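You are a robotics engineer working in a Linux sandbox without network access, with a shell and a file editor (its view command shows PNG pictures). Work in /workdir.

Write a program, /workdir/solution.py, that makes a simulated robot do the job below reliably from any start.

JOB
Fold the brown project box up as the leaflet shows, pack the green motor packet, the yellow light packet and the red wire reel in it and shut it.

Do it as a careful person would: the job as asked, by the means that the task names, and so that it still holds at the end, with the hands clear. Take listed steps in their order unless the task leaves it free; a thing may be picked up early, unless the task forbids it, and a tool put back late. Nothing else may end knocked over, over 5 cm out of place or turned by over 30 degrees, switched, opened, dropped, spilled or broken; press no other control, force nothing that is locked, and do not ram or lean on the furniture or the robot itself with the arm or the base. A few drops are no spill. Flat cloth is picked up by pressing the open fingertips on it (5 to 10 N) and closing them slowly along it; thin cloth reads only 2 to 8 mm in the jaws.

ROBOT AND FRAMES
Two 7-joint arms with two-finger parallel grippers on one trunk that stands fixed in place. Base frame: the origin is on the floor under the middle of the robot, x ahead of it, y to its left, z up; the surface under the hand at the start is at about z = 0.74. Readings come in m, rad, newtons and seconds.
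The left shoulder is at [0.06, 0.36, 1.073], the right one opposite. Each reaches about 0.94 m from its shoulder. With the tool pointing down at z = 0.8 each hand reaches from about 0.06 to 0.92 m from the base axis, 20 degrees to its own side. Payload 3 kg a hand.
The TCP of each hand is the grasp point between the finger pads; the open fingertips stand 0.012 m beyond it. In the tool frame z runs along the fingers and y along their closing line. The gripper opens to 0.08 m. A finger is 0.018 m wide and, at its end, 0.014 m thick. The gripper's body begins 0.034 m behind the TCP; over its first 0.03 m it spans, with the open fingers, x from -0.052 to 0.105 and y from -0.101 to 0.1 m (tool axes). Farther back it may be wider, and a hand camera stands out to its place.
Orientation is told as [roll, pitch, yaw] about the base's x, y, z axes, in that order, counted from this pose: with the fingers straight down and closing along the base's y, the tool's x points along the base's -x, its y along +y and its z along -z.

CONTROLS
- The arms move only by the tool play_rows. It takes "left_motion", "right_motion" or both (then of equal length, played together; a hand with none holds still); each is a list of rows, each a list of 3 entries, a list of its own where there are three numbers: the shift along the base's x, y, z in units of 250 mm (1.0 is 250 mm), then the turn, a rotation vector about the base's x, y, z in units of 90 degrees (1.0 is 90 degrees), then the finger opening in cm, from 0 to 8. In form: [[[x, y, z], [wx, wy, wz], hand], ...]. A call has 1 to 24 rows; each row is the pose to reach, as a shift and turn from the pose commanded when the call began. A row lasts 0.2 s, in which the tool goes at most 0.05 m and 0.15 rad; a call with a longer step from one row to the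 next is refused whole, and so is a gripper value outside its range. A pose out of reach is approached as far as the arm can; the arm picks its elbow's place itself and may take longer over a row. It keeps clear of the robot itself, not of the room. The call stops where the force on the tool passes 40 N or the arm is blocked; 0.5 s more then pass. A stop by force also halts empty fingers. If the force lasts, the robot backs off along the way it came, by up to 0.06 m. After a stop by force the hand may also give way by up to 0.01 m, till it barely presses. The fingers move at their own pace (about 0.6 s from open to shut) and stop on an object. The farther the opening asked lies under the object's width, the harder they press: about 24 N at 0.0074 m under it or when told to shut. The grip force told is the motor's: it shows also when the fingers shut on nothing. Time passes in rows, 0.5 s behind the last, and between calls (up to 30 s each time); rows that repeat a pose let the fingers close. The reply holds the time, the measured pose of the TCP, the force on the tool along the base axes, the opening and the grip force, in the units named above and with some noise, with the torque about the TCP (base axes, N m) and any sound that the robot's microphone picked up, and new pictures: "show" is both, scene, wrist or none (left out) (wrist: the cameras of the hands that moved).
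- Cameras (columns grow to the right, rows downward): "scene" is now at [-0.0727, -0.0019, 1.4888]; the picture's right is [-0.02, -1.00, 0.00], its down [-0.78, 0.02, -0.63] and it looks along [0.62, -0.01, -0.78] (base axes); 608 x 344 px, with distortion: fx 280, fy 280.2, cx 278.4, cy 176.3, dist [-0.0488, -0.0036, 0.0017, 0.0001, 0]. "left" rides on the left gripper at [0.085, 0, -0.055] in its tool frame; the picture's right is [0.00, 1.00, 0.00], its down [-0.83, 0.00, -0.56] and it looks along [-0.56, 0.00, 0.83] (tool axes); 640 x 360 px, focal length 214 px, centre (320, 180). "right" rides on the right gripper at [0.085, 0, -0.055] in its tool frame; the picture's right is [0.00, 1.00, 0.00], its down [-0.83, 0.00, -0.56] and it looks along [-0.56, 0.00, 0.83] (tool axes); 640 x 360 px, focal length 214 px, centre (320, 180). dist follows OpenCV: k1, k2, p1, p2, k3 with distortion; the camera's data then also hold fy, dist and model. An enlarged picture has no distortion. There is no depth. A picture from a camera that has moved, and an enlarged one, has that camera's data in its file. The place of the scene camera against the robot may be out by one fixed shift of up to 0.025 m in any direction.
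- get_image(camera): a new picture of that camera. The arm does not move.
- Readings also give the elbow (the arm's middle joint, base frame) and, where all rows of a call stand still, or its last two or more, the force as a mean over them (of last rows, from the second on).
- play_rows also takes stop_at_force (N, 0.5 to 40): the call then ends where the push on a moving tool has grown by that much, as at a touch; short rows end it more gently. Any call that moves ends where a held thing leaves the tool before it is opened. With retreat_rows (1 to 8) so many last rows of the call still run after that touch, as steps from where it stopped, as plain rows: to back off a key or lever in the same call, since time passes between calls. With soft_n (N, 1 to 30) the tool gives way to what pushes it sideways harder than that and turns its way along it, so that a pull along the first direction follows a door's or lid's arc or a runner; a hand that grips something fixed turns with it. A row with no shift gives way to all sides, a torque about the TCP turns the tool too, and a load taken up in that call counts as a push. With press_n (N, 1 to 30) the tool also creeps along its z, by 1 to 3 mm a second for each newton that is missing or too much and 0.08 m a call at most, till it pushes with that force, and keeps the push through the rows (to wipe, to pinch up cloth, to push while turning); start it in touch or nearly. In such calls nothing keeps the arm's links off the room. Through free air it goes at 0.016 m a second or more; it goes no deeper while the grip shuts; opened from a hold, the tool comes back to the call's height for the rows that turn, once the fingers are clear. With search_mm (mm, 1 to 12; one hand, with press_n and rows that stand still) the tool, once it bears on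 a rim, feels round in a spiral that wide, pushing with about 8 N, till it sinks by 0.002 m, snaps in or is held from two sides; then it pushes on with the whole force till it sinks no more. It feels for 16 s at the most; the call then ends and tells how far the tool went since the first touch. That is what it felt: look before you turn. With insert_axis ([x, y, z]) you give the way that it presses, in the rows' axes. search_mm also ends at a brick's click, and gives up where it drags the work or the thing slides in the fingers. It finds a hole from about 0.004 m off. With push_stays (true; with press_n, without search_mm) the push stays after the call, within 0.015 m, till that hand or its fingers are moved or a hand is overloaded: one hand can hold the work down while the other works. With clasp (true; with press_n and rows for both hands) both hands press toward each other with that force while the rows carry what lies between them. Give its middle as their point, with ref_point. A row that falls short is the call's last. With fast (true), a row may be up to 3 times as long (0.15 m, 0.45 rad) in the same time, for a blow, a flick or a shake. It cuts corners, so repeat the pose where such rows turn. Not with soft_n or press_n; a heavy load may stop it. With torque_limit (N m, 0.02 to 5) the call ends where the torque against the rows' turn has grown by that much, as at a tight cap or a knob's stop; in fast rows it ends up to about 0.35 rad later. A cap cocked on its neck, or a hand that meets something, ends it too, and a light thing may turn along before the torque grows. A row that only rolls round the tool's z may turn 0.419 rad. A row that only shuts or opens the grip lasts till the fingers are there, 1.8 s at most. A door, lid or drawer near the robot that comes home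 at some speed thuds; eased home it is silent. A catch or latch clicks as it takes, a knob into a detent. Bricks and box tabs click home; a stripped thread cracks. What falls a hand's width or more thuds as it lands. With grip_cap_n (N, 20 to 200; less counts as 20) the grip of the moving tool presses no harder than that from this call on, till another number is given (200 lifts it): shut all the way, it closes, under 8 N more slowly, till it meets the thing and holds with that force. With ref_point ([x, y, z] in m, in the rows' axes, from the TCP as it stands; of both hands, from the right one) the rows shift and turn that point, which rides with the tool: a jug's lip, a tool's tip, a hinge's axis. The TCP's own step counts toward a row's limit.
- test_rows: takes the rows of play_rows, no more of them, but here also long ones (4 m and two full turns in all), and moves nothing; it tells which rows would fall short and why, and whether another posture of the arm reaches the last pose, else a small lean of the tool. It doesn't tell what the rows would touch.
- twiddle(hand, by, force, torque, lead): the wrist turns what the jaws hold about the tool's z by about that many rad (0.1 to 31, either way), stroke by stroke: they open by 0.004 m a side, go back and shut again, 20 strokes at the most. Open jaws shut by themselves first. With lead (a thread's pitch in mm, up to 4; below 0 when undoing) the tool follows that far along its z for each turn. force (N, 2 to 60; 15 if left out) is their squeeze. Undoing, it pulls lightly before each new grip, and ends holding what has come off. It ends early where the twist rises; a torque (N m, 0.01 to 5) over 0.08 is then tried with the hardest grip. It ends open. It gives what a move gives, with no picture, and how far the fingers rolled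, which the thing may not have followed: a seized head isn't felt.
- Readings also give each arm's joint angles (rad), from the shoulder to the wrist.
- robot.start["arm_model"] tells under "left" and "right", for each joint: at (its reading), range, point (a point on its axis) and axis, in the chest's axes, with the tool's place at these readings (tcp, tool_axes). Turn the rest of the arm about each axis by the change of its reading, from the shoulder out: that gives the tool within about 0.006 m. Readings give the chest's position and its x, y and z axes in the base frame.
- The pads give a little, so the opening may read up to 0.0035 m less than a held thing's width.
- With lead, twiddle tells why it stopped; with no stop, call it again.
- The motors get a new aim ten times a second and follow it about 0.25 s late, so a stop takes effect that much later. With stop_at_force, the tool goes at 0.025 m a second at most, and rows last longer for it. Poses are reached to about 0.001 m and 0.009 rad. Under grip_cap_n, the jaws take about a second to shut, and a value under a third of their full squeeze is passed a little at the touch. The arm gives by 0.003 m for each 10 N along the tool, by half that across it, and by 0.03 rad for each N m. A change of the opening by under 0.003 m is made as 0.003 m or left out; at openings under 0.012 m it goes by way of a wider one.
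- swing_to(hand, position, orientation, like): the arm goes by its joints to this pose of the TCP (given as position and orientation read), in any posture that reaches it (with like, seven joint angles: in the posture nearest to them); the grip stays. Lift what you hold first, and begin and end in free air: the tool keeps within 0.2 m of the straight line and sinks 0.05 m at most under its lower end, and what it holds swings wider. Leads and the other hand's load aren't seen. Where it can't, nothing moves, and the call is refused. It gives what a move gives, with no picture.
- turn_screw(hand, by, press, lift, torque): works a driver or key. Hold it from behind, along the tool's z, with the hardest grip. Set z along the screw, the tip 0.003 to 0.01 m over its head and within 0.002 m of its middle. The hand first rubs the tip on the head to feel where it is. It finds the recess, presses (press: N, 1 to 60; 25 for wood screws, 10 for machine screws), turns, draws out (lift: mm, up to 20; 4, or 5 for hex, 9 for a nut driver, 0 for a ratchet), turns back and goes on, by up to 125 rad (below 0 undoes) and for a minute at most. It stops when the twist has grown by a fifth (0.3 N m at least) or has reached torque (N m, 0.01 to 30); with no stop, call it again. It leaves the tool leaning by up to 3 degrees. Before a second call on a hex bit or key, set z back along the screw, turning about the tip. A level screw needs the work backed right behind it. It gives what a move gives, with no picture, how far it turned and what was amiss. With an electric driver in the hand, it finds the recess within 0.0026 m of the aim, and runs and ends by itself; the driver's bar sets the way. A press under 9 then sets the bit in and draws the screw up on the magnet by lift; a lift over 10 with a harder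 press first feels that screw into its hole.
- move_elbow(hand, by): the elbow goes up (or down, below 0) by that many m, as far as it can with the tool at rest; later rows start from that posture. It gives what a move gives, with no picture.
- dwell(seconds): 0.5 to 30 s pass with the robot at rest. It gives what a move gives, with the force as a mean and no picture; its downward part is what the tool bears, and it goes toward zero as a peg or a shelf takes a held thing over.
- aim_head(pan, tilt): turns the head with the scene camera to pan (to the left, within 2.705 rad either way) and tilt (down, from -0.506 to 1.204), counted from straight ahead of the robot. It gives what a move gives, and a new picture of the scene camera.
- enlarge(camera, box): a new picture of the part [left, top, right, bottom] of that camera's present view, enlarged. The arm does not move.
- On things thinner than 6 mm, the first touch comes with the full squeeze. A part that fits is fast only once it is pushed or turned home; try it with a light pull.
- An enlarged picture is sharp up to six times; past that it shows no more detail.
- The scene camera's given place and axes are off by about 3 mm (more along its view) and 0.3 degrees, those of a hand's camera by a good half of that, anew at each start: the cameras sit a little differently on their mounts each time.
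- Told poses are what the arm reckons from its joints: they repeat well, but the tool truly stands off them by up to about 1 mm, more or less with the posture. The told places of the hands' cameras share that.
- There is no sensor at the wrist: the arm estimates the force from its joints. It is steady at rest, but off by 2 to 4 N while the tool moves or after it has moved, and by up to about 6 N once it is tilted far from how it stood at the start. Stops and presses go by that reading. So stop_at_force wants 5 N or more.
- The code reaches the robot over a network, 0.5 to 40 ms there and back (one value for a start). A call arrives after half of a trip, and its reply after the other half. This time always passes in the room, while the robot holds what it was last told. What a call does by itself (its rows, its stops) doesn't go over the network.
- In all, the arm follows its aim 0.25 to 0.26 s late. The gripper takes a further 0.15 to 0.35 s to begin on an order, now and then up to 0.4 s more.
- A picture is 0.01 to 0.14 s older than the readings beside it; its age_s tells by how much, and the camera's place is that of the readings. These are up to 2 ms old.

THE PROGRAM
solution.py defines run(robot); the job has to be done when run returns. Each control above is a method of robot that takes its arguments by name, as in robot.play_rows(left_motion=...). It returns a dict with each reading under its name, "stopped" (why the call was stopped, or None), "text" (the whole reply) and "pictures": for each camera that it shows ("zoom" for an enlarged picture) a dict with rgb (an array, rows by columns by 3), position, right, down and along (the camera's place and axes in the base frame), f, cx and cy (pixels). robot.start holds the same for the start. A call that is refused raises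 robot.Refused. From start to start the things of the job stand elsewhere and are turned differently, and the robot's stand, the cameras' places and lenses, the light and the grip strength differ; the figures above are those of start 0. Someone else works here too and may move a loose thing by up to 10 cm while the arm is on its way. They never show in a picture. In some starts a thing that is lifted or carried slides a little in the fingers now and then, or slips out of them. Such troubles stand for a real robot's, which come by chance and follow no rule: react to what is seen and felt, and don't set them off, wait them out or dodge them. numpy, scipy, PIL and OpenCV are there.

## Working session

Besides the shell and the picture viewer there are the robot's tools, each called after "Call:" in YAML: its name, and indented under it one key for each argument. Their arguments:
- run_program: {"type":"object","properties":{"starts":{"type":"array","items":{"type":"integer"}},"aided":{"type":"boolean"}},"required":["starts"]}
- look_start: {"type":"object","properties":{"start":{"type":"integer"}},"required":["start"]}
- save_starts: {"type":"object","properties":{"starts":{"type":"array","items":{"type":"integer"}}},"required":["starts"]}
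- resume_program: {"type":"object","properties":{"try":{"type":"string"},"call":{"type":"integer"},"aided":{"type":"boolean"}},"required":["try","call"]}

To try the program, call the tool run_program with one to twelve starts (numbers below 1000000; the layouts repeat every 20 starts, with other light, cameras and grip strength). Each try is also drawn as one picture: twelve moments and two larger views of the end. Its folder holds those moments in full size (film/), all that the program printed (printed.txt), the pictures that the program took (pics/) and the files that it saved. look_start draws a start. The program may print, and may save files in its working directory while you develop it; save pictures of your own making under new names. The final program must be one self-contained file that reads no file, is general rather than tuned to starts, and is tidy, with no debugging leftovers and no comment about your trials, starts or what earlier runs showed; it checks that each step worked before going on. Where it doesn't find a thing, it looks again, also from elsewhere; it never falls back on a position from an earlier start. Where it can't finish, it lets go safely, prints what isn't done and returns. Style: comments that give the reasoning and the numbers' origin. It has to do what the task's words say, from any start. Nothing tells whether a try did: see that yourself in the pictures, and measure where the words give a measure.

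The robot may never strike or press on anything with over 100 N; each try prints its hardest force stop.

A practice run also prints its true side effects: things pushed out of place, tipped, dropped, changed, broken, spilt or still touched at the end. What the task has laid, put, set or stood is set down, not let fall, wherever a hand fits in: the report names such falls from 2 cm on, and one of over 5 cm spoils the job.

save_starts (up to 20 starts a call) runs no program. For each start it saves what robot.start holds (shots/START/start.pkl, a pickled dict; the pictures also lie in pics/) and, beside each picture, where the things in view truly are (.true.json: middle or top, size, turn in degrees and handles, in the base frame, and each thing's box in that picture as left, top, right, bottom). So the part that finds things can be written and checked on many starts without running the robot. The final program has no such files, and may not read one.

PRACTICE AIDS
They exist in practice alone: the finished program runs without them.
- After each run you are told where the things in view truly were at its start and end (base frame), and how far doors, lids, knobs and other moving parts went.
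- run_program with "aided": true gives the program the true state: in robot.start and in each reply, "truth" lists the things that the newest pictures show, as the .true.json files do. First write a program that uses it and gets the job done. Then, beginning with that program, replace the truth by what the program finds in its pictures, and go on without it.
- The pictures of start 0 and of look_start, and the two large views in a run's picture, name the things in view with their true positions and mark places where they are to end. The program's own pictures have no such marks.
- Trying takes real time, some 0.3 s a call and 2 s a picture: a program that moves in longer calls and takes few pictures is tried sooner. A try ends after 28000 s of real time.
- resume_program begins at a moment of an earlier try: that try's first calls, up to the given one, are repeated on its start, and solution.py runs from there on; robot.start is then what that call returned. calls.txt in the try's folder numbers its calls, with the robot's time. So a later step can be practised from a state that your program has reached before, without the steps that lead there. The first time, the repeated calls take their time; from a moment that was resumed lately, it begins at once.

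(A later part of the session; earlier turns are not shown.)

```bash
cd /workdir && cat src/f_bench.py
```

```text
# ---------------------------------------------------------------- keeping track

class Bench:
    """What is known of the box and the things, and the looks and holds that keep it true."""

    def __init__(self, robot):
        self.arms = Arms(robot)
        self.fix = {camera: np.zeros(6) for camera in ('scene', *SIDE)}
        self.white = {camera: np.zeros(2) for camera in self.fix}
        self.scene = None
        self.box = Frame(550, 0, 0)     # only says where to look first: in front of the robot
        self.angles, self.locked = {}, set()
        self.found = {}
        self.held = None                # (hand, spot on the box, the hand's pose, the box's frame)

    def picture(self, camera):
        picture = self.arms.call('get_image', camera=camera)['pictures'][camera]
        return View(picture, self.fix[camera], self.white[camera])

    def close_up(self, points, margin):
        """An enlarged scene picture that holds these points and `margin` mm around them."""
        uv, size = self.scene.project(points, self.fix['scene']), np.array(self.scene.light.shape[::-1])
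        half = size * min(0.5, ((np.ptp(uv, axis=0) / 2 + margin * self.scene.scale(points.mean(0))) / size).max())
        middle = np.clip((uv.min(0) + uv.max(0)) / 2, half, size - half)
        box = [int(v) for v in np.r_[middle - half, middle + half]]
        picture = self.arms.call('enlarge', camera='scene', box=box)['pictures']['zoom']
        return View(picture, self.fix['scene'], self.white['scene'])

    def park(self, places, high, elbow):
        """Takes these hands to their places, with the elbows at least that far out."""
        self.arms.travel(high, **places)
        for hand, place in places.items():
            if not elbow < self.arms.elbow_out(hand) < 260:
                self.arms.spread(hand)
                self.arms.travel(100, **{hand: place})

    def stand_back(self, *hands):
        """These hands, or both, go where they hide least of the table, higher than the open lid.
        An elbow that has strayed inward would hide it too."""
        self.park({hand: hovering(hand, 450, 400, 230) for hand in hands or SIDE}, 200, -60)

    def step_aside(self, *hands, high=70):
        """These hands go to their own sides of the box, out of the camera's and each other's way.
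        The elbows have to stay out, or the wrists would meet over the box."""
        x, y, _ = self.box.point(0, MIDDLE)
        self.park({hand: hovering(hand, max(x - 20, 430), 290 + y * SIDE[hand], 100) for hand in hands}, high, 90)

    def find_box(self, before=None):
        """Seeks the box all over the table. A fold that went amiss lies between its aim and `before`."""
        self.stand_back()
        for camera in self.white:
            self.white[camera] += table_look(self.picture(camera))[0]
        self.scene = self.picture('scene')
        top = TopView(self.scene)
        guesses = [self.angles]
        if before not in (None, self.angles):
            guesses += [{name: t * a + (1 - t) * before.get(name, 0) for name, a in self.angles.items()}
                        for t in (0.5, 0)]
        # Half folded, the box looks like other brown things: but it can't have been moved by much over 100 mm.
        fits = [(*top.box(guess, self.box.point(0, MIDDLE), 170 if guess else np.inf), guess) for guess in guesses]
        box, share, angles = max(fits, key=lambda fit: fit[1])
        if share < 0.55:
            raise Upset('the box is not to be seen')
        self.angles = angles
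        self.box = self.box_view(box, 70).place(box, self.angles, self.loose(), (25, 15, 8, 4))[0]

    def calibrate(self):
        """Fits the three cameras' mounts, and the flat blank's place, to five pictures of the blank.

        The scene camera may be out by 25 mm, the hands' by 2 mm; as each hand looks from two
        directions, its own error doesn't pass for a shift of the blank."""
        def scene_picture():
            return 'scene', self.close_up(np.vstack(box_solids(self.box, {})), 40)
        middle = Frame(*self.box.point(0, MIDDLE)[:2], 0)
        views = [scene_picture()]
        for x, y, turn in ((0, 110, 90), (-90, 130, 0)):
            self.arms.travel(220, **{hand: middle.pose(x, side * y, 220, -side * turn, 80)
                                     for hand, side in SIDE.items()})
            self.arms.wait(0.5)
            views += [(hand, self.picture(hand)) for hand in SIDE]
        # A second scene picture shows whether the blank lay still meanwhile.
        self.stand_back()
        views.append(scene_picture())
        first = {camera: 3 + 6 * k for k, camera in enumerate(self.fix)}
        spread = [30, 30, 5] + [14] * 3 + [0.004] * 3 + ([1.5] * 3 + [0.002] * 3) * 2
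        x, shares = align([(view, view.brown, lambda x, k=first[camera]: x[k:k + 6]) for camera, view in views],
                          lambda x: box_solids(Frame(*x[:3]), {}), [*self.box.c[:2], self.box.yaw] + [0] * 18,
                          spread, (35, 25, 15, 8, 4, 3, 3))
        if shares.min() < 0.45:
            raise Upset('the pictures of the blank disagree')
        self.box = Frame(*x[:3])
        self.fix = {camera: x[k:k + 6] for camera, k in first.items()}

    def loose(self):
        return [name for name in self.angles if name not in self.locked]

    def box_view(self, frame, margin=25):
        return BoxView(self.close_up(np.vstack(box_solids(frame, self.angles)), margin))

    def look(self, *creases):
        """Takes the box's place, and the angles of these creases, from a close-up."""
        self.follow()
        seen, box, angles = self.box_view(self.box, 45 if creases else 25), self.box, dict(self.angles)
        for reaches in ((10, 6) if self.held else (20, 10, 6), (4, 3)):
            for name in creases:
                angles = seen.crease(box, angles, name)
            box, share = seen.place(box, angles, self.loose(), reaches)
        # The hands hide much of a box that is being taken hold of. Else it is lost if 20 cm2 are amiss.
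        if (creases or not self.held) and (share < 0.35 or seen.misfit(box, angles, slack=4) > 2000):
            raise Upset('the box is not where it was')
        self.angles = angles
        if share >= 0.35:
            self.box = box
            if self.held:
                self.held = (*self.held[:2], self.arms.pose(self.held[0]), box)

    def follow(self):
        """The hand that holds the box gives way by some mm to the other's push, and the box with it."""
        if self.held:
            hand, _, then, box = self.held
            now = self.arms.pose(hand)
            turn = np.degrees(rotvec(now.R @ then.R.T)[2])
            self.box = Frame(*(now.p + about('z', turn) @ (box.c - then.p))[:2], box.yaw + turn)

    def hold(self, hand, x, y, lean, o=80, top=3):
        """Pins the box with both fingertips on a level face at height `top`.

        The wrist leans away from the other hand's work. An aim 8.5 mm too deep presses with some 24 N."""
        def pose(z):
            return self.box.pose(x, y, top + z, ACROSS[hand], o, ly=lean, ref=(0, HALF * np.sign(lean)))
        spot = (x, y, lean)
        if (self.held and self.held[:2] == (hand, spot) and self.arms.lag(hand)[2] > 4
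                and np.linalg.norm(self.arms.pose(hand).p - pose(0).p) < 3):
            return
        self.release()
        self.arms.travel(62, **{hand: pose(14)})
        self.look()
        self.arms.move(hand, [pose(z) for z in (10, 4, 2, 0, -2, -4, -6, -7.5, -8.5, -8.5)])
        if self.arms.lag(hand)[2] < 4:
            raise Upset('the fingers found nothing to hold down')
        self.held = (hand, spot, self.arms.pose(hand), self.box)
        self.look()

    def hold_front(self, y=-54.3, lean=-33):
        """The right hand pins the box by the top of the finished front wall. Some 3 mm farther in it
        would slip off; as much farther out it would tip the box."""
        self.hold('right', 0, y, lean, top=46)

    def release(self, back=0):
        """The holding hand eases off, rises and goes `back` to its own side."""
        if self.held:
            self.follow()
            hand, self.held = self.held[0], None
            q = self.arms.aim[hand]
            self.arms.move(hand, [moved(q, z=z) for z in (2, 5, 8, 12)]
                           + [moved(q, y=SIDE[hand] * back, z=20 + back / 8)])

    def let_go(self):
        """Frees both hands after an upset, the holding one last. Pinched card springs after the fingers
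        and would rise with them, unless they open wide."""
        holder, self.held, wider = self.held and self.held[0], None, 60 if self.arms.pinching else 12
        for hand in sorted(SIDE, key=lambda hand: hand == holder):
            for _ in range(3):
                q = self.arms.pose(hand)
                q = q._replace(o=min(80, q.o + wider))
                try:
                    self.arms.move(hand, [q] * 5 + [moved(q, z=z) for z in (3, 10, max(10, TABLE + 110 - q.p[2]))])
                    break
                except Upset:
                    continue
        for hand in sorted(self.arms.cramped):
            with suppress(Upset):
                self.arms.untangle(hand)

    def attempt(self, what, step, *creases, tries=5):
        """Repeats step(number of the try) till it reports that it has worked."""
        upset, before = False, None
        for number in range(tries):
            try:
                if upset:
                    self.let_go()
                    self.find_box(before)
                    self.look(*creases)
                upset, before = False, dict(self.angles)
                if step(number):
                    return
                print(f'Not yet able to {what}.')
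            except Upset as trouble:
                print(f'While trying to {what}: {trouble}.')
                upset = True
        raise GiveUp(what)
```

```bash
cd /workdir && cat src/a_base.py src/b_view.py src/c_model.py
```

```text
"""Folds the project box, packs the two packets and the reel in it and shuts it.

Lengths are in mm and angles in degrees. The box frame has its origin on the table under the
middle of the box's floor, X along the front wall, Y toward the lid and Z up. The blank is first
turned so that its lid lies to the robot's left: then one hand can hold it down while the other
folds. Card springs back to about 0.6 of the angle that it was held at, so every flap that has
to stand by itself is bent well past its place and held there for a while.
"""
import re
from collections import namedtuple
from contextlib import suppress
from functools import partial

import cv2
import numpy as np
from scipy import ndimage
from scipy.spatial.transform import Rotation

TABLE = 740.0       # the table's height as given


class Upset(Exception):
    """A move was stopped, or something is not where it was taken to be: look again and retry."""


class GiveUp(Exception):
    """The job cannot be carried on."""


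# ---------------------------------------------------------------- geometry

def sind(a):
    return np.sin(np.radians(a))


def cosd(a):
    return np.cos(np.radians(a))


def unit(a):
    return np.array([cosd(a), sind(a)])


def wrap(a, middle=0.0):
    return (a - middle + 180) % 360 - 180 + middle


def finer(path, parts):
    """The path with each leg cut into so many parts."""
    return [row for a, b in zip(path, path[1:]) for row in np.linspace(a, b, parts, endpoint=False)] + [path[-1]]


def matrix(rotvec):
    return Rotation.from_rotvec(rotvec).as_matrix()


def rotvec(R):
    return Rotation.from_matrix(R).as_rotvec()


def about(axis, a):
    return matrix(np.radians(a) * np.eye(3)['xyz'.index(axis)])


DOWN = np.diag([-1.0, 1.0, -1.0])   # the tool's axes at orientation zero
Pose = namedtuple('Pose', 'p R o')  # point between the fingertips, tool axes, opening


def moved(q, x=0.0, y=0.0, z=0.0):
    return q._replace(p=q.p + [x, y, z])


class Frame:
    """An upright frame on the table."""

    def __init__(self, x, y, yaw):
        self.c = np.array([x, y, TABLE])
        self.yaw = wrap(yaw)
        self.R = about('z', yaw)

    def point(self, x, y, z=0.0):
        return self.c + self.R @ [x, y, z]

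    def place(self, points):
        return self.c + points @ self.R.T

    def local(self, points):
        return (points - self.c) @ self.R

    def pose(self, x, y, z, heading, o=0.0, lx=0.0, ly=0.0, ref=(0.0, 0.0)):
        """A hand pointing down, turned to `heading`, its wrist leaning by lx toward X and by ly
        toward Y. The fingertip point that lies `ref` (along X, Y) off their middle is at x, y, z."""
        lean = self.R @ about('x', -ly) @ about('y', lx)
        return Pose(self.point(x, y, z) - lean @ [*ref, 0.0], lean @ about('z', heading) @ DOWN, o)


# ---------------------------------------------------------------- pictures

class View:
    """A picture with its camera. `fix` corrects the camera's mount: a shift and a turn (rad) in
    its own axes. Hues are log(red / green) and log(green / blue), less the table's, `white`."""

    def __init__(self, picture, fix, white):
        self.picture, self.fix = picture, fix
        rgb = picture['rgb'].astype(np.float32)
        self.axes = np.array([picture['right'], picture['down'], picture['along']])
        self.place = 1000 * np.array(picture['position'])
        # Ratios of the channels don't change with shade, and a colour cast only shifts their logs.
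        red, green, blue = np.log(cv2.GaussianBlur(rgb, (0, 0), 0.8) + 4).transpose(2, 0, 1)
        self.hue = np.dstack([red - green, green - blue]) - np.float32(white)
        self.brown = self.hue.sum(2)
        self.light = np.log(rgb.mean(2) + 4)

    def project(self, points, fix=None):
        fix = self.fix if fix is None else fix
        d = ((points - self.place) @ self.axes.T - fix[:3]) @ matrix(fix[3:])
        xy = d[..., :2] / np.maximum(d[..., 2:], 1.0)
        k1, k2, p1, p2, _ = self.picture.get('dist', np.zeros(5))
        x, y = np.moveaxis(np.clip(xy, -2, 2), -1, 0)
        r2 = x * x + y * y
        xy = xy * (1 + k1 * r2 + k2 * r2 * r2)[..., None] + np.stack(
            [2 * p1 * x * y + p2 * (r2 + 2 * x * x), p1 * (r2 + 2 * y * y) + 2 * p2 * x * y], -1)
        return self.picture['f'] * xy + [self.picture['cx'] - 0.5, self.picture['cy'] - 0.5]

    def on_plane(self, uv, z):
        """The point at height z that shows at this pixel."""
        eye = self.place + self.fix[:3] @ self.axes
        to_base = matrix(self.fix[3:]).T @ self.axes
        aim = np.zeros(2)
        for _ in range(5):
            aim += (uv - self.project(eye + 500 * np.r_[aim, 1] @ to_base)) / self.picture['f']
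        ray = np.r_[aim, 1] @ to_base
        return eye + ray * (z - eye[2]) / min(ray[2], -1e-3)

    def scale(self, point):
        """Pixels per mm at that point."""
        return self.picture['f'] / max((point - self.place) @ self.axes[2], 30.0)

    @staticmethod
    def sample(image, uv):
        """The image at these pixels, nan outside it."""
        if image.ndim == 3:
            return np.stack([View.sample(layer, uv) for layer in image.transpose(2, 0, 1)], -1)
        return ndimage.map_coordinates(image, [uv[..., 1], uv[..., 0]], order=1, cval=np.nan)


# ---------------------------------------------------------------- the blank

def whole(*half):
    """An outline from its right half."""
    return np.array([*half, *[(-x, y) for x, y in half[::-1]]], float)


def panels():
    """name: (parent, a point of the crease, the crease's direction, convex outline) of the flat
    blank, measured in rectified close-ups. The card is 3 thick and bends about its middle."""
    found = {'floor': (None, (0, 0), (1, 0), whole((89, -56.6), (89, 56.6))),
             'front wall': ('floor', (0, -56.6), (-1, 0), whole((90.3, -99.6), (90.3, -56.6))),
             'wall top': ('front wall', (0, -99.6), (-1, 0), whole((86.5, -106.5), (86.5, -99.6))),
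             'inner wall': ('wall top', (0, -106.5), (-1, 0), whole((83.7, -145.5), (86.5, -106.5))),
             'back wall': ('floor', (0, 56.6), (1, 0), whole((89, 56.6), (89, 99.6))),
             'lid': ('back wall', (0, 99.6), (1, 0), whole((84.7, 99.6), (84.7, 202.7))),
             'flap': ('lid', (0, 202.7), (1, 0), whole((79, 202.7), (67, 237.3)))}
    for s, end in ((-1, 'near '), (1, 'far ')):
        for name, parent, point, axis, outline in (
                ('side', 'floor', (89, 0), (0, -s), ((89, -53), (131.5, -53), (131.5, 53), (89, 53))),
                ('front ear', end + 'side', (0, -53), (-1, 0),
                 ((93, -53), (93, -107.6), (121, -107.6), (130, -87), (130, -53))),
                ('back ear', end + 'side', (0, 53), (1, 0),
                 ((93, 53), (130, 53), (130, 86), (120.5, 103.5), (93, 103.5))),
                ('tab', 'inner wall', (0, -145.5), (-1, 0), ((32, -145.5), (34, -148.7), (66, -148.7), (68, -145.5))),
                ('wing', 'lid', (84.7, 0), (0, -s),
                 ((84.7, 105), (98, 111.5), (110, 128), (120, 146.5), (120, 183), (84.7, 196)))):
            found[end + name] = (parent, (s * point[0], point[1]), axis, np.array(outline, float) * [s, 1])
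    return found


PANELS = panels()


def folded(angles):
    """name: (R, t) that takes a panel from the flat blank to its place at these crease angles."""
    placed = {None: (np.eye(3), np.zeros(3))}
    for name, (parent, point, axis, _) in PANELS.items():
        R, t = placed[parent]
        turn = matrix(np.radians(angles.get(name, 0.0)) * np.array([*axis, 0.0]))
        point = np.array([*point, 1.5])
        placed[name] = (R @ turn, R @ (point - turn @ point) + t)
    return placed


def slab(outline, height):
    return np.array([[x, y, z] for z in (0.0, height) for x, y in outline])


def silhouette(view, solids):
    cover = np.zeros(view.light.shape, np.uint8)
    for corners in solids:
        uv = np.clip(view.project(corners), -5000, 5000)
        cv2.fillConvexPoly(cover, cv2.convexHull(np.round(16 * uv).astype(np.int32)), 1, shift=4)
    return cover


def rim(view, solids):
    """Points along the joint silhouette of convex solids, given by their corners.

    Each is (solid, corner, next corner, share of the way between them) and comes with its
    outward normal in the picture."""
    points, normals, pixels = [], [], []
    for k, corners in enumerate(solids):
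        uv = np.clip(view.project(corners), -5000, 5000)
        hull = cv2.convexHull(uv.astype(np.float32), returnPoints=False).ravel()
        for i, j in zip(hull, np.roll(hull, -1)):
            along = uv[j] - uv[i]
            count = int(np.linalg.norm(along) / 5)
            for share in (np.arange(count) + 0.5) / max(count, 1):
                points.append((k, i, j, share))
                normals.append(np.array([along[1], -along[0]]) / np.linalg.norm(along))
                pixels.append(uv[i] + share * along)
    points, normals, pixels = np.reshape(points, (-1, 4)), np.reshape(normals, (-1, 2)), np.reshape(pixels, (-1, 2))
    cover = silhouette(view, solids).astype(np.float32)
    free = np.all([view.sample(cover, pixels + d * normals) < 0.1 for d in (2.5, 5, 8)], 0)
    return points[free], normals[free]


def on_rim(points, solids):
    first = np.cumsum([0] + [len(s) for s in solids])[points[:, 0].astype(int)]
    corners, share = np.vstack(solids), points[:, 3:]
    return corners[first + points[:, 1].astype(int)] * (1 - share) + corners[first + points[:, 2].astype(int)] * share


def edge_offsets(image, uv, normals, reach, contrast):
    """How far along each normal `image` falls most steeply; nan where it falls by less than
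    `contrast`, as where a hand is in the way."""
    steps = np.arange(-reach - 3, reach + 3.01, 0.5)
    across = normals[:, ::-1] * [1, -1]
    profile = np.mean([View.sample(image, (uv + t * across)[:, None] + steps[:, None] * normals[:, None])
                       for t in (-2, 0, 2)], 0)
    seen = ~np.isnan(profile).any(1)
    profile = np.nan_to_num(profile)
    slope = -ndimage.gaussian_filter1d(profile, 2, axis=1, order=1, mode='nearest')
    rows, at = np.arange(len(uv)), slope[:, 6:-6].argmax(1) + 6
    before, peak, after = (slope[rows, at + d] for d in (-1, 0, 1))
    fine = np.clip((after - before) / (2 * np.maximum(2 * peak - before - after, 1e-9)), -1, 1)
    seen &= (profile[rows, at - 6] - profile[rows, at + 6] > contrast) & (peak >= np.maximum(before, after))
    return np.where(seen, steps[at] + 0.5 * fine, np.nan)


def align(views, shape, start, spread, reaches, contrast=0.17):
    """Moves a model onto the edges in pictures (robust Gauss-Newton).

    views: (view, image that is high on the thing, its camera's fix as a function of the unknowns).
    shape: the model's solids as a function of the unknowns, which are held to `start` by `spread`.
    reaches: how far edges are sought in each round, in mm.
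    Returns the unknowns and, for each view, the share of the rim that has an edge within 1.5 mm."""
    start, spread = np.array(start, float), np.array(spread, float)
    x = start.copy()
    for reach in reaches:
        nudged = [x + 0.01 * d for d in np.diag(spread)]
        solids, others = shape(x), [shape(y) for y in nudged]
        rows, misses = [], []
        for view, image, fix in views:
            view.fix = fix(x)
            points, normals = rim(view, solids)
            if not len(points):
                return x, np.zeros(len(views))
            places = on_rim(points, solids)
            uv, scale = view.project(places), view.scale(places.mean(0))
            misses.append(edge_offsets(image, uv, normals, max(2.5, round(reach * scale)), contrast) / scale)
            rows.append(np.transpose([((view.project(on_rim(points, s), fix(y)) - uv) * normals).sum(1)
                                      for s, y in zip(others, nudged)]) / (0.01 * scale))
        # Neighbouring points share their errors: a picture is worth some 60 measurements to 1 mm.
        worth = np.concatenate([~np.isnan(miss) * min(1, 60 / len(miss)) for miss in misses])
        J, miss, step = np.vstack(rows), np.nan_to_num(np.concatenate(misses)), np.zeros(len(x))
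        for soft in (reach, reach / 2, reach / 4, reach / 4):
            weight = worth / (1 + ((miss - J @ step) / max(soft, 0.8)) ** 2) ** 2
            step = np.linalg.solve(J.T @ (weight[:, None] * J) + np.eye(len(x)),
                                   J.T @ (weight * miss) - (x - start) / spread)
        x = x + step * spread
    return x, np.array([np.mean(abs(miss - J @ step) < 1.5) for miss, J in zip(misses, rows)])


def box_solids(frame, angles):
    placed = folded(angles)
    return [frame.place(slab(panel[3], 3.0) @ placed[name][0].T + placed[name][1]) for name, panel in PANELS.items()]
```

```bash
cd /workdir && cat src/d_find.py src/e_arms.py
```

```text
# ---------------------------------------------------------------- finding things

CARD_HUE = np.array([0.15, 0.18])
MIDDLE = 44.0       # Y of the flat blank's middle


def table_look(view):
    """The table's hue and brightness. Most of what lies in front of the robot is bare table, so
    the commonest hue there is its hue."""
    x, y = np.meshgrid(np.arange(370, 770, 4.0), np.arange(-380, 380, 4.0))
    seen = view.sample(np.dstack([view.hue, view.light]), view.project(np.dstack([x, y, np.full_like(x, TABLE)])))
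    seen = seen[~np.isnan(seen[..., 0])]
    look = np.median(seen, 0)
    for _ in range(6):
        look = np.median(seen[np.linalg.norm((seen - look)[:, :2], axis=1) < 0.07], 0)
    return look[:2], look[2]


def card_and_table(hue):
    """Where hues are those of card, of bare table and of the robot. Card that lies in the shade
    of card is up to twice as brown; the robot is grey, so less brown than the table."""
    brown = hue @ CARD_HUE / (CARD_HUE @ CARD_HUE)
    off = abs(hue @ [CARD_HUE[1], -CARD_HUE[0]]) / np.linalg.norm(CARD_HUE)
    return (brown > 0.5) & (brown < 2.4) & (off < 0.1), (abs(brown) < 0.27) & (off < 0.05), brown < -0.35


class BoxView:
    """A picture of the box, to be held against the model."""

    def __init__(self, view):
        self.view = view
        self.card, self.bare, robot = card_and_table(view.hue)
        self.patches = ndimage.label(self.card)[0]
        self.brown = np.where(ndimage.binary_opening(robot), np.nan, view.brown)
        self.cut = self.brown - view.light / 2      # cut edges are both browner and darker than faces
        self.plain = np.minimum(self.brown, CARD_HUE.sum())     # without the dark seams

    def misfit(self, frame, angles, slack=0):
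        """The area (mm2) where card shows in place of table or table in place of card, leaving out
        what lies within `slack` pixels of the model's outline. Brown that hangs together with
        nothing in that outline, as the leaflet's drawings, is not the box's."""
        cover = silhouette(self.view, box_solids(frame, angles))
        kernel = np.ones((2 * slack + 1,) * 2, np.uint8)
        ours = np.bincount(self.patches[self.card & (cover > 0)], minlength=self.patches.max() + 1) > 0
        wrong = self.bare & (cv2.erode(cover, kernel) > 0) | ours[self.patches] & (cv2.dilate(cover, kernel) == 0)
        return wrong.sum() / self.view.scale(frame.c) ** 2

    def cut_edges(self, frame, angles, name):
        """The length (mm) over which that panel's edges lie on lines that look like cut edges."""
        total, scale = 0.0, self.view.scale(frame.c)
        uv = self.view.project(box_solids(frame, angles)[list(PANELS).index(name)].reshape(2, -1, 3).mean(0))
        for a, b in zip(uv, np.roll(uv, -1, 0)):
            length = np.linalg.norm(b - a)
            pieces = int(length / scale / 8)      # the flutes make a dash every 8 mm or so
            if pieces:
                line = np.linspace(a, b, 8 * pieces).reshape(pieces, 8, 2)
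                normal = (b - a)[::-1] * [1, -1] / length
                left, on, right = (View.sample(self.cut, line + 3.2 * scale * d * normal).mean(1) for d in (-1, 0, 1))
                total += 8 * np.nansum(np.clip((on - np.maximum(left, right)) / 0.2, 0, 1))
        return total

    def crease(self, frame, angles, name):
        """The angles with that crease's fitted anew. The lid's direction shows much better than the
        back wall's, so it is kept while that is tried."""
        def turned(angle):
            lid = angles.get('lid', 0) + (angles.get(name, 0) - angle) * (name == 'back wall')
            return {**angles, 'lid': lid, name: angle}

        def fit(angle):
            # Where a panel shows only by its edge, the angle that was expected wins a near tie.
            score = -self.misfit(frame, turned(angle)) / 10 - 0.15 * abs(angle - angles.get(name, 0))
            # Once the lid is down, the seams round it would pass for its edges.
            return score + (self.cut_edges(frame, turned(angle), name) if angles.get('lid', 0) < 70 else 0)
        rough = max(np.arange(-14 if name.endswith(' ear') else 0, 126, 2.0), key=fit)
        return turned(max(rough + np.arange(-1.5, 2, 0.5), key=fit))

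    def place(self, frame, angles, loose, reaches):
        """The box's frame, with the `loose` creases left some play, and the share of its outline that fits."""
        def shape(x):
            return box_solids(Frame(*x[:3]), {**angles, **dict(zip(loose, x[3:]))})
        x, share = align([(self.view, self.plain if reaches[0] > 5 else self.brown, lambda x: self.view.fix)], shape,
                         [*frame.c[:2], frame.yaw, *map(angles.get, loose)],
                         [reaches[0], reaches[0], reaches[0] / 2] + [3] * len(loose), reaches)
        return Frame(*x[:3]), share[0]


class TopView:
    """The table as seen from straight above, with rows along x and columns along y."""
    STEP = 4.0

    def __init__(self, view):
        x, y = np.meshgrid(np.arange(120, 1100, self.STEP), np.arange(-700, 700, self.STEP), indexing='ij')
        self.xy, self.eye = np.dstack([x, y]), view.place
        uv = view.project(np.dstack([x, y, np.full_like(x, TABLE)]))
        hue = np.nan_to_num(view.sample(view.hue, uv), nan=9.0)
        light = np.nan_to_num(view.sample(ndimage.gaussian_filter(view.light, 1), uv))
        self.card = card_and_table(hue)[0]
        # The floor has the table's hue but little more than half its brightness.
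        self.bare = card_and_table(ndimage.gaussian_filter(hue, (1, 1, 0)))[1] & (light > table_look(view)[1] - 0.3)

    def cell(self, point):
        cell = np.round((np.asarray(point)[..., :2] - self.xy[0, 0]) / self.STEP).astype(int)
        return np.clip(cell, 0, np.array(self.card.shape) - 1)

    def cover(self, frame, angles):
        """The cells that the box hides from the camera."""
        mask = np.zeros(self.card.shape, np.uint8)
        for corners in box_solids(frame, angles):
            shadow = self.eye + (corners - self.eye) * (TABLE - self.eye[2]) / (corners[:, 2:] - self.eye[2])
            cv2.fillConvexPoly(mask, cv2.convexHull(self.cell(shadow)[:, ::-1].astype(np.int32)), 1)
        return mask > 0

    def box(self, angles, near, within):
        """The box's rough place within that distance of `near`, by matching the shape that it would
        show there, and the share of that shape that matches."""
        best, half, allowed = (0.0, None), 62, np.linalg.norm(self.xy - near[:2], axis=2) < within
        row, column = self.cell(near)
        card = np.pad(self.card, half).astype(np.float32)
        for yaw in range(0, 360, 5):
            shift = about('z', yaw)[:2, 1] * MIDDLE
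            mask = np.pad(self.cover(Frame(*(self.xy[row, column] - shift), yaw), angles), half)
            mask = mask[row:row + 2 * half + 1, column:column + 2 * half + 1]
            pattern = 2.0 * mask - ndimage.binary_dilation(mask, iterations=5)
            score = allowed * cv2.matchTemplate(card, pattern.astype(np.float32), cv2.TM_CCORR) / mask.sum()
            if score.max() > best[0]:
                best = (score.max(), Frame(*(self.xy[np.unravel_index(score.argmax(), score.shape)] - shift), yaw))
        return best[::-1]

    def room(self, frame, spots):
        """The x of the table's front edge and, for each cell, how far it is from the other edges
        and from all but the job's things (below zero: how far within them)."""
        ours = self.cover(frame, {})
        for spot in spots:
            ours |= np.linalg.norm(self.xy - spot[:2], axis=2) < 45
        table = ndimage.binary_opening(self.bare, iterations=2)
        # The things' shadows count as table too.
        parts, _ = ndimage.label(table | ndimage.binary_dilation(ours, iterations=4))
        free = parts == parts[tuple(self.cell(frame.c))]
        edge = ((free & table).sum(1) > 200 / self.STEP).argmax()
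        free[:edge + 4] = True
        free = ndimage.binary_closing(np.pad(free, 2, 'edge'), iterations=2)[2:-2, 2:-2]
        # The table's front face and its rounded edge show as the first 20 mm.
        return (self.xy[edge, 0, 0] + 20,
                self.STEP * (ndimage.distance_transform_edt(free) - ndimage.distance_transform_edt(~free)))


# A thing's pixels are those whose hue, weighed by `tint`, passes `least`: about halfway between its
# own and those of card and table. The slots keep 4 mm between things, fingers and walls.
Item = namedtuple('Item', 'name size tint least slot')
ITEMS = (Item('green motor packet', (58, 38, 20), (-1.0, 0.0), 0.22, (37, -13)),
         Item('yellow light packet', (55, 36, 18), (-0.3, 1.0), 0.36, (-37, -13)),
         Item('red wire reel', (42, 42, 20), (1.0, -0.6), 0.3, (0, 32)))
Found = namedtuple('Found', 'frame size')       # the frame's X runs along the thing's length


def item_solid(frame, size, floor):
    if size[0] == size[1]:
        # Only the reel's label and wire are red; its white flanges stand 3 mm beyond them.
        outline = (size[0] / 2 - 3) * unit(np.arange(0, 360, 30)).T
    else:
        outline = whole((size[0] / 2, -size[1] / 2), (size[0] / 2, size[1] / 2))
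    return frame.place(slab(outline, size[2]) + [0, 0, floor])


def overlap(a, b):
    """Shared area over joint area of two convex outlines."""
    a, b = (cv2.convexHull(np.float32(points)) for points in (a, b))
    shared = cv2.intersectConvexConvex(a, b)[0]
    return shared / max(cv2.contourArea(a) + cv2.contourArea(b) - shared, 1.0)


def lettering(view):
    """The picture's fine detail."""
    return ndimage.gaussian_filter(view.light, 1) - ndimage.gaussian_filter(view.light, 2.5)


def patches(view, item, gap):
    """(outline, handicap) of each patch in the thing's colour; `gap` pixels of lettering are bridged."""
    tints = {other: view.hue @ np.float32(other.tint) / other.least for other in ITEMS}
    tint, rough = tints[item], abs(lettering(view)) > 0.03
    # Near black, hues are mere grain; and blue would pass for green.
    likely = (tint == np.max(list(tints.values()), 0)) & (view.light > 2.6) & (view.hue[..., 1] > -0.29)
    # Glare may wash out much of a glossy packet, so a patch may also grow into half the tint.
    for mask, handicap in ((likely & (tint > 1), 0), (likely & (tint > 0.5), 0.12)):
        parts, _ = ndimage.label(ndimage.binary_dilation(ndimage.binary_opening(mask), iterations=gap))
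        for k, window in enumerate(ndimage.find_objects(parts), 1):
            own = mask[window] & (parts[window] == k)
            pixels = np.argwhere(own)[:, ::-1] + [window[1].start, window[0].start]
            cut_off = pixels.min() < 2 or (pixels + 2 >= mask.shape[::-1]).any()
            if len(pixels) >= 15 and not cut_off and np.mean(tint[window][own] > 1) > 0.25:
                # A hand may cut a piece of a packet's size out of the green shirt. But that is plain, whereas
                # lettering roughens about half of a thing.
                inside = ndimage.binary_erosion(ndimage.binary_fill_holes(parts[window] == k), iterations=gap + 3)
                plain = rough[window][inside].sum() < 0.42 * inside.sum()
                yield cv2.convexHull(np.float32(pixels))[:, 0], handicap + 0.22 * plain


def find_item(view, item, near, within, floor=0.0):
    """The thing of that colour and shape that lies within this distance of `near`, or None."""
    length, width, height = item.size
    lying = [item.size] if length == width else [item.size, (length, height, width)]
    best = (0.6, None)
    for hull, handicap in patches(view, item, max(1, round(3 * view.scale(near)))):
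        for size in lying:
            place = view.on_plane((hull.min(0) + hull.max(0)) / 2, TABLE + floor + size[2] / 2)
            if np.linalg.norm((place - near)[:2]) > within:
                continue
            for yaw in range(0, 180, 10):
                frame = Frame(*place[:2], yaw)
                # A packet is taken to stand on its side only where that fits clearly better.
                score = (overlap(hull, view.project(item_solid(frame, size, floor)))
                         - handicap - 0.08 * (size != item.size))
                if score > best[0]:
                    best = (score, Found(frame, size))
    if best[1] is None:
        return None
    frame, size = best[1]
    # Blur makes a thing look a little larger or smaller: with its size left free, opposite edges count alike.
    x, _ = align([(view, view.hue @ np.float32(item.tint), lambda x: view.fix)],
                 lambda x: [item_solid(Frame(*x[:3]), np.multiply(size, [x[3], x[3], 1]), floor)],
                 [*frame.c[:2], frame.yaw, 1], (3, 3, 8, 0.06), (6, 4, 3), 0.2)
    return Found(Frame(*x[:3]), size)


def drift(before, after, solid, reach=32):
    """By how many mm the lettering on this solid has moved from one picture to the next."""
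    a, b = (np.tanh(30 * lettering(view)) for view in (before, after))
    inside = ndimage.binary_erosion(silhouette(before, [solid]), iterations=4)
    rows, columns = ndimage.find_objects(inside.astype(int))[0]
    window = np.pad(b, reach)[rows.start:rows.stop + 2 * reach, columns.start:columns.stop + 2 * reach]
    score = cv2.matchTemplate(window, (a * inside)[rows, columns], cv2.TM_CCORR)
    shift = np.subtract(np.unravel_index(score.argmax(), score.shape), reach)
    return np.linalg.norm(shift) / before.scale(solid.mean(0))


# ---------------------------------------------------------------- the arms

TIP = 12.0          # the fingertips stand this far beyond the TCP
HALF = 8.7          # half a finger's width
BACK = 13.7         # from a finger's pad to its back
SIDE = {'left': 1, 'right': -1}
OTHER = {'left': 'right', 'right': 'left'}
ACROSS = {'left': -90, 'right': 90}     # closing along X, the camera away from the other hand
SHOULDER = np.array([60, 360])          # the left one's x and y
# From the arm model: a hand's joints at its own side of the table, with the elbow 160 mm out.
ELBOW_OUT = np.radians([-89, 30, 87, 149, -50, 41, -51])


def heading(hand, R):
    """A tool's turn about the vertical, within that wrist's range, and its lean."""
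    axis = np.cross([0, 0, -1], R[:, 2])
    lean = matrix(axis * np.arctan2(np.linalg.norm(axis), -R[2, 2]) / max(np.linalg.norm(axis), 1e-9))
    x = -(lean.T @ R)[:, 0]
    return wrap(np.degrees(np.arctan2(x[1], x[0])), -80 * SIDE[hand]), lean


def hovering(hand, x, y, z):
    """An open hand that points down, closes along x and stands y to its own side."""
    return Frame(x, y * SIDE[hand], 0).pose(0, 0, z, ACROSS[hand], 80)


def tcp(q):
    return q.p - TIP * q.R[:, 2]


class Arms:
    """Plays lists of poses. `aim` is what each hand was last told: where it presses on
    something, it lags behind that by 1 mm for each 2 to 3 N."""

    def __init__(self, robot):
        self.robot, self.readings = robot, dict(robot.start)
        self.aim = {hand: self.pose(hand) for hand in SIDE}
        self.clicks, self.cramped, self.pinching = 0, set(), False

    def call(self, control, **arguments):
        try:
            reply = getattr(self.robot, control)(**arguments)
        except self.robot.Refused as refusal:
            raise Upset(f'{control} was refused: {refusal}')
        self.readings.update(reply)
        self.clicks += sum(line.count('click') for line in reply['text'].split('\n') if line.startswith('heard'))
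        return reply

    def wait(self, seconds):
        self.call('dwell', seconds=seconds)

    def pose(self, hand):
        R = Rotation.from_euler('xyz', self.readings[hand + '_orientation']).as_matrix() @ DOWN
        return Pose(1000 * np.array(self.readings[hand + '_position']) + TIP * R[:, 2], R,
                    1000 * self.readings[hand + '_opening'])

    def lag(self, hand):
        return self.pose(hand).p - self.aim[hand].p

    def sync(self, hand):
        self.aim[hand] = self.pose(hand)._replace(o=self.aim[hand].o)

    def rows(self, ways):
        """The hands' ways, cut into equally many rows of at most 40 mm and 0.13 rad."""
        rows = {hand: [self.aim[hand]] for hand in ways}
        for k in range(max(map(len, ways.values()))):
            legs = {hand: (rows[hand][-1], way[min(k, len(way) - 1)]) for hand, way in ways.items()}
            count = 1 + int(max(max(np.linalg.norm(b.p - a.p) / 40.01, np.linalg.norm(rotvec(b.R @ a.R.T)) / 0.13)
                                for a, b in legs.values()))
            for hand, (a, b) in legs.items():
                rows[hand] += [Pose(a.p + t * (b.p - a.p), matrix(t * rotvec(b.R @ a.R.T)) @ a.R, b.o)
                               for t in np.arange(1, count + 1) / count]
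        return {hand: poses[1:] for hand, poses in rows.items()}

    def play(self, ways, pinching=False, **options):
        """Takes each hand through its poses; tells whether a touch that was asked for ended that.

        Card that slides between `pinching` fingers is reported as lost, which is no harm."""
        rows, self.pinching = self.rows(ways), pinching
        ends = {**self.aim, **{hand: way[-1] for hand, way in ways.items()}}
        losses = 0
        while all(rows.values()):
            motions = {hand + '_motion': [[list((tcp(q) - tcp(self.aim[hand])) / 250),
                                           list(rotvec(q.R @ self.aim[hand].R.T) / (np.pi / 2)),
                                           float(np.clip(q.o / 10, 0, 8))] for q in poses[:24]]
                       for hand, poses in rows.items()}
            stop = self.call('play_rows', **motions, **options)['stopped']
            row = re.search(r'row (\d+)', stop or '')
            done = max(int(row[1]), 1) if row else 24
            for hand, poses in rows.items():
                self.aim[hand], rows[hand] = poses[:done][-1], poses[done:]
                if not stop and np.linalg.norm(self.lag(hand)) > 14:
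                    self.cramped.add(hand)
                    self.sync(hand)
                    raise Upset(f'the {hand} hand fell short of its aim')
            if stop:
                for hand in SIDE:
                    self.sync(hand)
                if 'left the tool' not in stop:
                    if 'stop_at_force' in options:
                        return True
                    raise Upset(stop)
                losses += 1
                if not pinching or losses > 8:
                    raise Upset('the hand lost what it held')
                # A stop also takes the push off the hand that holds the box, so both go on to their ends.
                rows = self.rows({hand: rows.get(hand) or [ends[hand]] for hand in SIDE})
        return False

    def move(self, hand, poses, **options):
        return self.play({hand: poses}, **options)

    def elbow_out(self, hand):
        """How far the elbow stands out to its own side of the line from the shoulder to the hand."""
        shoulder = SHOULDER * [1, SIDE[hand]]
        x, y = self.pose(hand).p[:2] - shoulder
        u, v = 1000 * np.array(self.readings[hand + '_elbow'][:2]) - shoulder
        return SIDE[hand] * (x * v - y * u) / np.hypot(x, y)

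    def swing(self, hand, q, share):
        """To q by the joints, that share of the way into the posture with the elbow out."""
        joints = np.array(self.readings[hand + '_joint angles'])
        self.call('swing_to', hand=hand, position=list(tcp(q) / 1000),
                  orientation=list(Rotation.from_matrix(q.R @ DOWN).as_euler('xyz')),
                  like=list(joints + share * (ELBOW_OUT - joints)))
        self.aim[hand] = q._replace(o=self.aim[hand].o)

    def spread(self, hand):
        """Swings the elbow out. At this reach the upper arm stands upright, so it can get there from
        any posture, and short swings keep the hand within some 20 mm of its place."""
        q = hovering(hand, 600, 400, 240)
        self.travel(100, **{hand: q})
        for share in (1 / 4, 1 / 3, 1 / 2, 1):
            self.swing(hand, q, share)

    def untangle(self, hand):
        """Rows don't get a flipped wrist back. A swing does, from high enough to clear the open lid."""
        with suppress(Upset):
            self.move(hand, [moved(self.aim[hand], z=max(0, TABLE + 280 - self.aim[hand].p[2]))])
        self.swing(hand, hovering(hand, 450, 400, 280), 1)
        self.cramped.discard(hand)

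    def way(self, hand, goal, high):
        """Up to `high` over the table, across, and down to the goal; the wrist turns within its range."""
        start = self.aim[hand]
        (turn, lean), (end_turn, end_lean) = heading(hand, start.R), heading(hand, goal.R)
        a, b = (np.maximum(q.p, [-np.inf, -np.inf, TABLE + high]) for q in (start, goal))
        return [start._replace(p=a)] + [
            Pose(a + t * (b - a), matrix(t * rotvec(end_lean @ lean.T)) @ lean
                 @ about('z', turn + t * (end_turn - turn)) @ DOWN, goal.o) for t in (1 / 3, 2 / 3, 1)] + [goal]

    def travel(self, high, **goals):
        self.play({hand: self.way(hand, goal, high) for hand, goal in goals.items()})
        # In free air a hand can only lag where a stop has changed its aim.
        for hand in goals:
            if np.linalg.norm(self.lag(hand)) > 3:
                self.move(hand, [self.aim[hand]] * 2)
            if np.linalg.norm(self.lag(hand)) > 3:
                self.sync(hand)
                self.move(hand, [goals[hand]])
```

```bash
cd /workdir && cat dev/hook.py; cat dev/x10.py; cat dev/lz; cat dev/lg; cat dev/ed.py
```

```text
# ================= development hook (not part of the final program)
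import pickle, zlib, base64, os
np.set_printoptions(precision=1, suppress=True, linewidth=250)
OURS = ['brown project box'] + [i.name for i in ITEMS]
class Dev: n = 0; truth = {}; fresh = set(); log = open('log.txt', 'w'); t = 0; job = None; frm = None
def L(*a): print('#%d t%.0f' % (Dev.n, Dev.t), *a, file=Dev.log, flush=True)
def tname(n): return 'brown project box ' + n.replace('near wing', 'left lid wing').replace('far wing', 'right lid wing').replace('near ', 'left ').replace('far ', 'right ').replace('flap', 'lid flap')
def ab(n): return {'floor': 'FL', 'flap': 'Fp', 'lid': 'Li', 'far wing': 'fW', 'near wing': 'nW'}.get(n) or ''.join(w[0] if w in ('near', 'far') else w[0].upper() for w in n.split())
def tangles(): return {n: Dev.truth[tname(n)]['now'] for n in PANELS if tname(n) in Dev.truth}
def tbox():
    b = Dev.truth.get('brown project box')
    return b and Frame(b['centre'][0] * 1000, b['centre'][1] * 1000, b['yaw'])
def note(r):
    Dev.t = r.get('time_s', Dev.t); Dev.fresh = set()
    for t in r.get('truth') or []:
        old = Dev.truth.get(t['name'])
        if old and t['name'] in OURS and np.linalg.norm(np.subtract(t['centre'], old['centre'])) > .02 and min(np.linalg.norm(np.subtract(t['centre'], Dev.job.arms.readings[h + '_position'])) for h in SIDE) > .05 and 'inside' not in t['name']:
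            L('MOVED', t['name'], old['centre'], t['centre'])
        Dev.truth[t['name']] = t; Dev.fresh.add(t['name'])
_call = Arms.call
def call(self, control, **a):
    r = _call(self, control, **a); Dev.n += 1; note(r)
    if r.get('stopped'): L('STOP', r['stopped'][:110], hands())
    for l in r['text'].split('\n'):
        if l.startswith('heard'): L(l[:100])
    if control == 'play_rows':
        for l in r['text'].split('\n'):
            if not re.match(r'(left_|right_|chest|head|time_s|heard|stopped|truth|(left|right) joints allow|played|nothing|stops so far)', l) and l.strip(): L('TEXT', l[:300])
    if VERBOSE and control in ('play_rows', 'dwell'): L('   ', hands(), angs(), joints(self) if VERBOSE > 1 else '')
    return r
Arms.call = call
_play = Arms.play
def joints(self): return ' '.join('%s[%s] e%s' % (h[0], I(np.degrees(self.readings[h + '_joint angles'])), I(1000 * np.array(self.readings[h + '_elbow']))) for h in SIDE)
def play(self, ways, **k):
    try: return _play(self, ways, **k)
    except Upset as u:
        if 'short' in str(u):
            L('SHORT', hands(), 'lag', [I(self.lag(h)) for h in ways], joints(self))
            try: L('TEST', self.robot.test_rows(**{h + '_motion': [[[0, 0, 0], [0, 0, 0], self.aim[h].o / 10]] for h in ways})['text'][:400]); Dev.n += 1
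            except Exception as e: L('TEST', e)
        raise
Arms.play = play
I = lambda v: ','.join('%d' % round(x) for x in v)
def hands():
    j = Dev.job; F = tbox() or j.box
    return ' '.join('%s %s o%.0f F%s' % (h[0], I(F.local(j.arms.pose(h).p)), j.arms.pose(h).o, I(np.array(j.arms.readings[h + '_contact_force']) @ F.R)) for h in SIDE)
def angs(): return ' '.join('%s%.0f' % (ab(n), a) for n, a in tangles().items() if abs(a) > 1.5 and not (n in Dev.job.locked and abs(a - 90) < 3.5))
def err():
    j = Dev.job; T = tbox()
    return 'box %s y%.1f' % (I(j.box.c[:2]), j.box.yaw) + (' e%s %.1f' % (T.local(j.box.c)[:2], wrap(j.box.yaw - T.yaw)) + (' TILT%g' % Dev.truth['brown project box']['tilt'] if Dev.truth['brown project box']['tilt'] else '') if T else '')
_place = BoxView.place
def place(self, frame, angles, loose, reaches):
    r = _place(self, frame, angles, loose, reaches); Dev.share = r[1]; Dev.mis = self.misfit(r[0], angles, 4); return r
BoxView.place = place
_look = Bench.look
def look(self, *creases):
    self.follow(); before = dict(box=(*self.box.c[:2], self.box.yaw), angles=dict(self.angles), loose=self.loose(), creases=creases, fix=self.fix['scene'], hue=self.white, held=bool(self.held))
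    try: _look(self, *creases)
    finally:
        T = tangles(); B = tbox()
        pickle.dump(dict(before, truth=T, tbox=B and (*B.c[:2], B.yaw)), open('look_%03d.pkl' % Dev.n, 'wb'))
        L('look', err(), 'sh%.2f mis%.0f' % (Dev.share, Dev.mis), ' '.join('%s=%.0f/%s' % (ab(n), self.angles.get(n, 0), '%.0f' % T[n] if n in T else '?') for n in creases), '|', angs() if creases else '')
Bench.look = look
_align = align
def align(views, *a, **k):
    x, s = _align(views, *a, **k)
    if len(views) > 3: L('calib', (100 * s).round(), x[3:6], x[6:9] * 1000, x[9:12], x[15:18])
    return x, s
_find = find_item
def find_item(view, item, near, within, floor=0.0):
    f = _find(view, item, near, within, floor); t = Dev.truth.get(item.name)
    L('find', item.name.split()[0], 'f%.0f' % view.picture['f'], f and '%s y%.0f h%d' % (I(f.frame.c[:2]), f.frame.yaw, f.size[2]), t and f and 'e%s %.0f' % (f.frame.c[:2] - np.array(t['centre'][:2]) * 1000, wrap(2 * (f.frame.yaw - t['yaw'])) / 2), t and 'z%.0f t%g' % (t['centre'][2] * 1000 - 740, t['tilt']))
    return f
Job.find_item = staticmethod(find_item)
_edge = Folder.press_edge
def press_edge(self, *a):
    f = _edge(self, *a); L('edge felt %.1f' % f, hands()); return f
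Folder.press_edge = press_edge
_print = print
def print(*a, **k):
    if 'file' not in k: L('PRINT', *a)
    _print(*a, **k)
_drift = drift
def drift(*a):
    d = _drift(*a); j = Dev.job; t = Dev.truth.get(j.load[1].name); L('drift %.1f' % d, t and 'hang %.1f' % (j.arms.pose(j.load[0]).p[2] - 1000 * t['foot_top_z'][0])); return d
def freeze(j):
    fr = lambda F: F and (*F.c[:2], F.yaw)
    return dict(n=Dev.n, t=Dev.t, fix=j.fix, hue=j.white, box=fr(j.box), angles=j.angles, locked=j.locked, work=fr(j.work), edge=j.edge, room=None if j.room is None else np.clip(j.room, -100, 100).astype('i1'),
                found={i.name: (fr(f.frame), f.size) for i, f in j.found.items() if f}, held=j.held and (*j.held[:2], tuple(j.held[2]), fr(j.held[3])), aim={h: tuple(q) for h, q in j.arms.aim.items()}, clicks=j.arms.clicks,
                scene=j.scene and {k: v for k, v in j.scene.picture.items() if k != 'rgb'}, truth=Dev.truth)
def thaw(j, s):
    Dev.n = s['n']; Dev.truth = s['truth']; j.fix = s['fix']; j.white = s["hue"] if isinstance(s["hue"], dict) else {c: np.array(s["hue"], float) for c in j.fix}; j.box = Frame(*s['box']); j.angles = s['angles']; j.locked = s['locked']; j.work = Frame(*s['work']); j.edge = s['edge']; j.room = s['room'].astype(float)
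    j.found = {i: Found(Frame(*s['found'][i.name][0]), s['found'][i.name][1]) for i in ITEMS if i.name in s['found']}
    j.held = s['held'] and (*s['held'][:2], Pose(*s['held'][2]), Frame(*s['held'][3])); j.arms.aim = {h: Pose(*q) for h, q in s['aim'].items()}; j.arms.clicks = s['clicks']
    j.scene = View(dict(s['scene'], rgb=np.full((344, 608, 3), 99, "u1")), j.fix["scene"], np.zeros(2)); j.top = TopView(j.scene)
_attempt = Bench.attempt
def attempt(self, what, *a, **k):
    if Dev.job is None:
        Dev.job = self; note(self.arms.readings)
        if STATES and self.arms.readings['time_s'] > 0:
            ss = [(pickle.loads(zlib.decompress(base64.b64decode(s))), w) for s, w in STATES]
            s, Dev.frm = min(ss, key=lambda sw: sum(np.linalg.norm(sw[0]['aim'][h][0] - self.arms.pose(h).p) for h in SIDE) + abs(sw[0].get('t', Dev.t) - Dev.t))
            thaw(self, s)
    if Dev.frm and Dev.frm not in what: return
    Dev.frm = None
    open('state_%03d_%s.b64' % (Dev.n, what.replace(' ', '_')), 'wb').write(base64.b64encode(zlib.compress(pickle.dumps(freeze(self)))))
    if UNTIL and UNTIL in what: L('END', err(), angs()); raise StopIteration
    L('==', what, joints(self.arms) if VERBOSE else ''); _attempt(self, what, *a, **k)
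    if 'things' in what: L('work', I(self.work.c[:2]), 'edge', self.edge, err())
Bench.attempt = attempt
_run = run
def run(robot):
    try: _run(robot)
    except StopIteration: return
    Dev.job.box_view(Dev.job.box, 60); B = tbox()
    L('FINAL', err(), angs(), B and [(I(B.local(np.array(t['centre']) * 1000)), t['tilt']) for t in [Dev.truth.get(i.name) for i in ITEMS] if t])

_p10 = Arms.play
ONCE = [1]
def play10(self, ways, **k):
    if len(ways) == 2 and len(ways['left']) > 20 and ONCE:
        ONCE.pop(); ways = dict(ways, right=[moved(q, y=-11 * min(1, i / 12)) for i, q in enumerate(ways['right'])])
    elif len(ways) == 1 and len(ways.get('left', [])) == 17 and not ONCE and not k:
        for a in range(0, len(ways['left']), 2): _p10(self, {'left': ways['left'][a:a + 2]}); L('box', err())
        return False
    return _p10(self, ways, **k)
Arms.play = play10
_shut = Folder.shut
def shut(self, number):
    if number > 1: raise StopIteration
    return _shut(self, number)
Folder.shut = shut
#!/bin/bash
sed 's/ l\[.*//; s/WT[0-9]* IW[0-9]* //; s/nBE[0-9]* //; s/fBE[0-9]* //; s/ o[0-9]* F/ F/g' runs/$1*/log.txt | grep -v "stops so far" | cut -c1-150 | awk '/ box box /{printf " %s %s\n", $7 $8, $9; next} {printf "%s%s", (NR>1?"\n":""), $0} END{print ""}' | grep -v '^$'
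#!/bin/bash
# lg RUN START FROM TO
f=$(ls -d /workdir/runs/$1*_start$2)/log.txt
sed -n "/$3/,/${4:-NEVER}/p" $f | grep -v 'stops so far' | sed 's/stopped in //; s/the force on the tool //; s/(the readings are.*now //; s/; the commanded pose[^l]*l[i ]* l /  l /; s/PRINT While trying to /! /' | cut -c1-${W:-190}
def sub(f,a,b):
    p='/workdir/'+(f if '/' in f else 'src/'+[x for x in __import__('os').listdir('/workdir/src') if x.startswith(f+'_')][0]); s=open(p).read()
    assert s.count(a)>=1,(f,a); open(p,'w').write(s.replace(a,b))
    if s.count(a)>1: print('note: %d matches'%s.count(a),a[:50])
def cut(f,a,b,new):
    p='/workdir/'+(f if '/' in f else 'src/'+[x for x in __import__('os').listdir('/workdir/src') if x.startswith(f+'_')][0]); s=open(p).read()
    i=s.index(a); j=s.index(b,i) if b else len(s); open(p,'w').write(s[:i]+new+s[j:])
```

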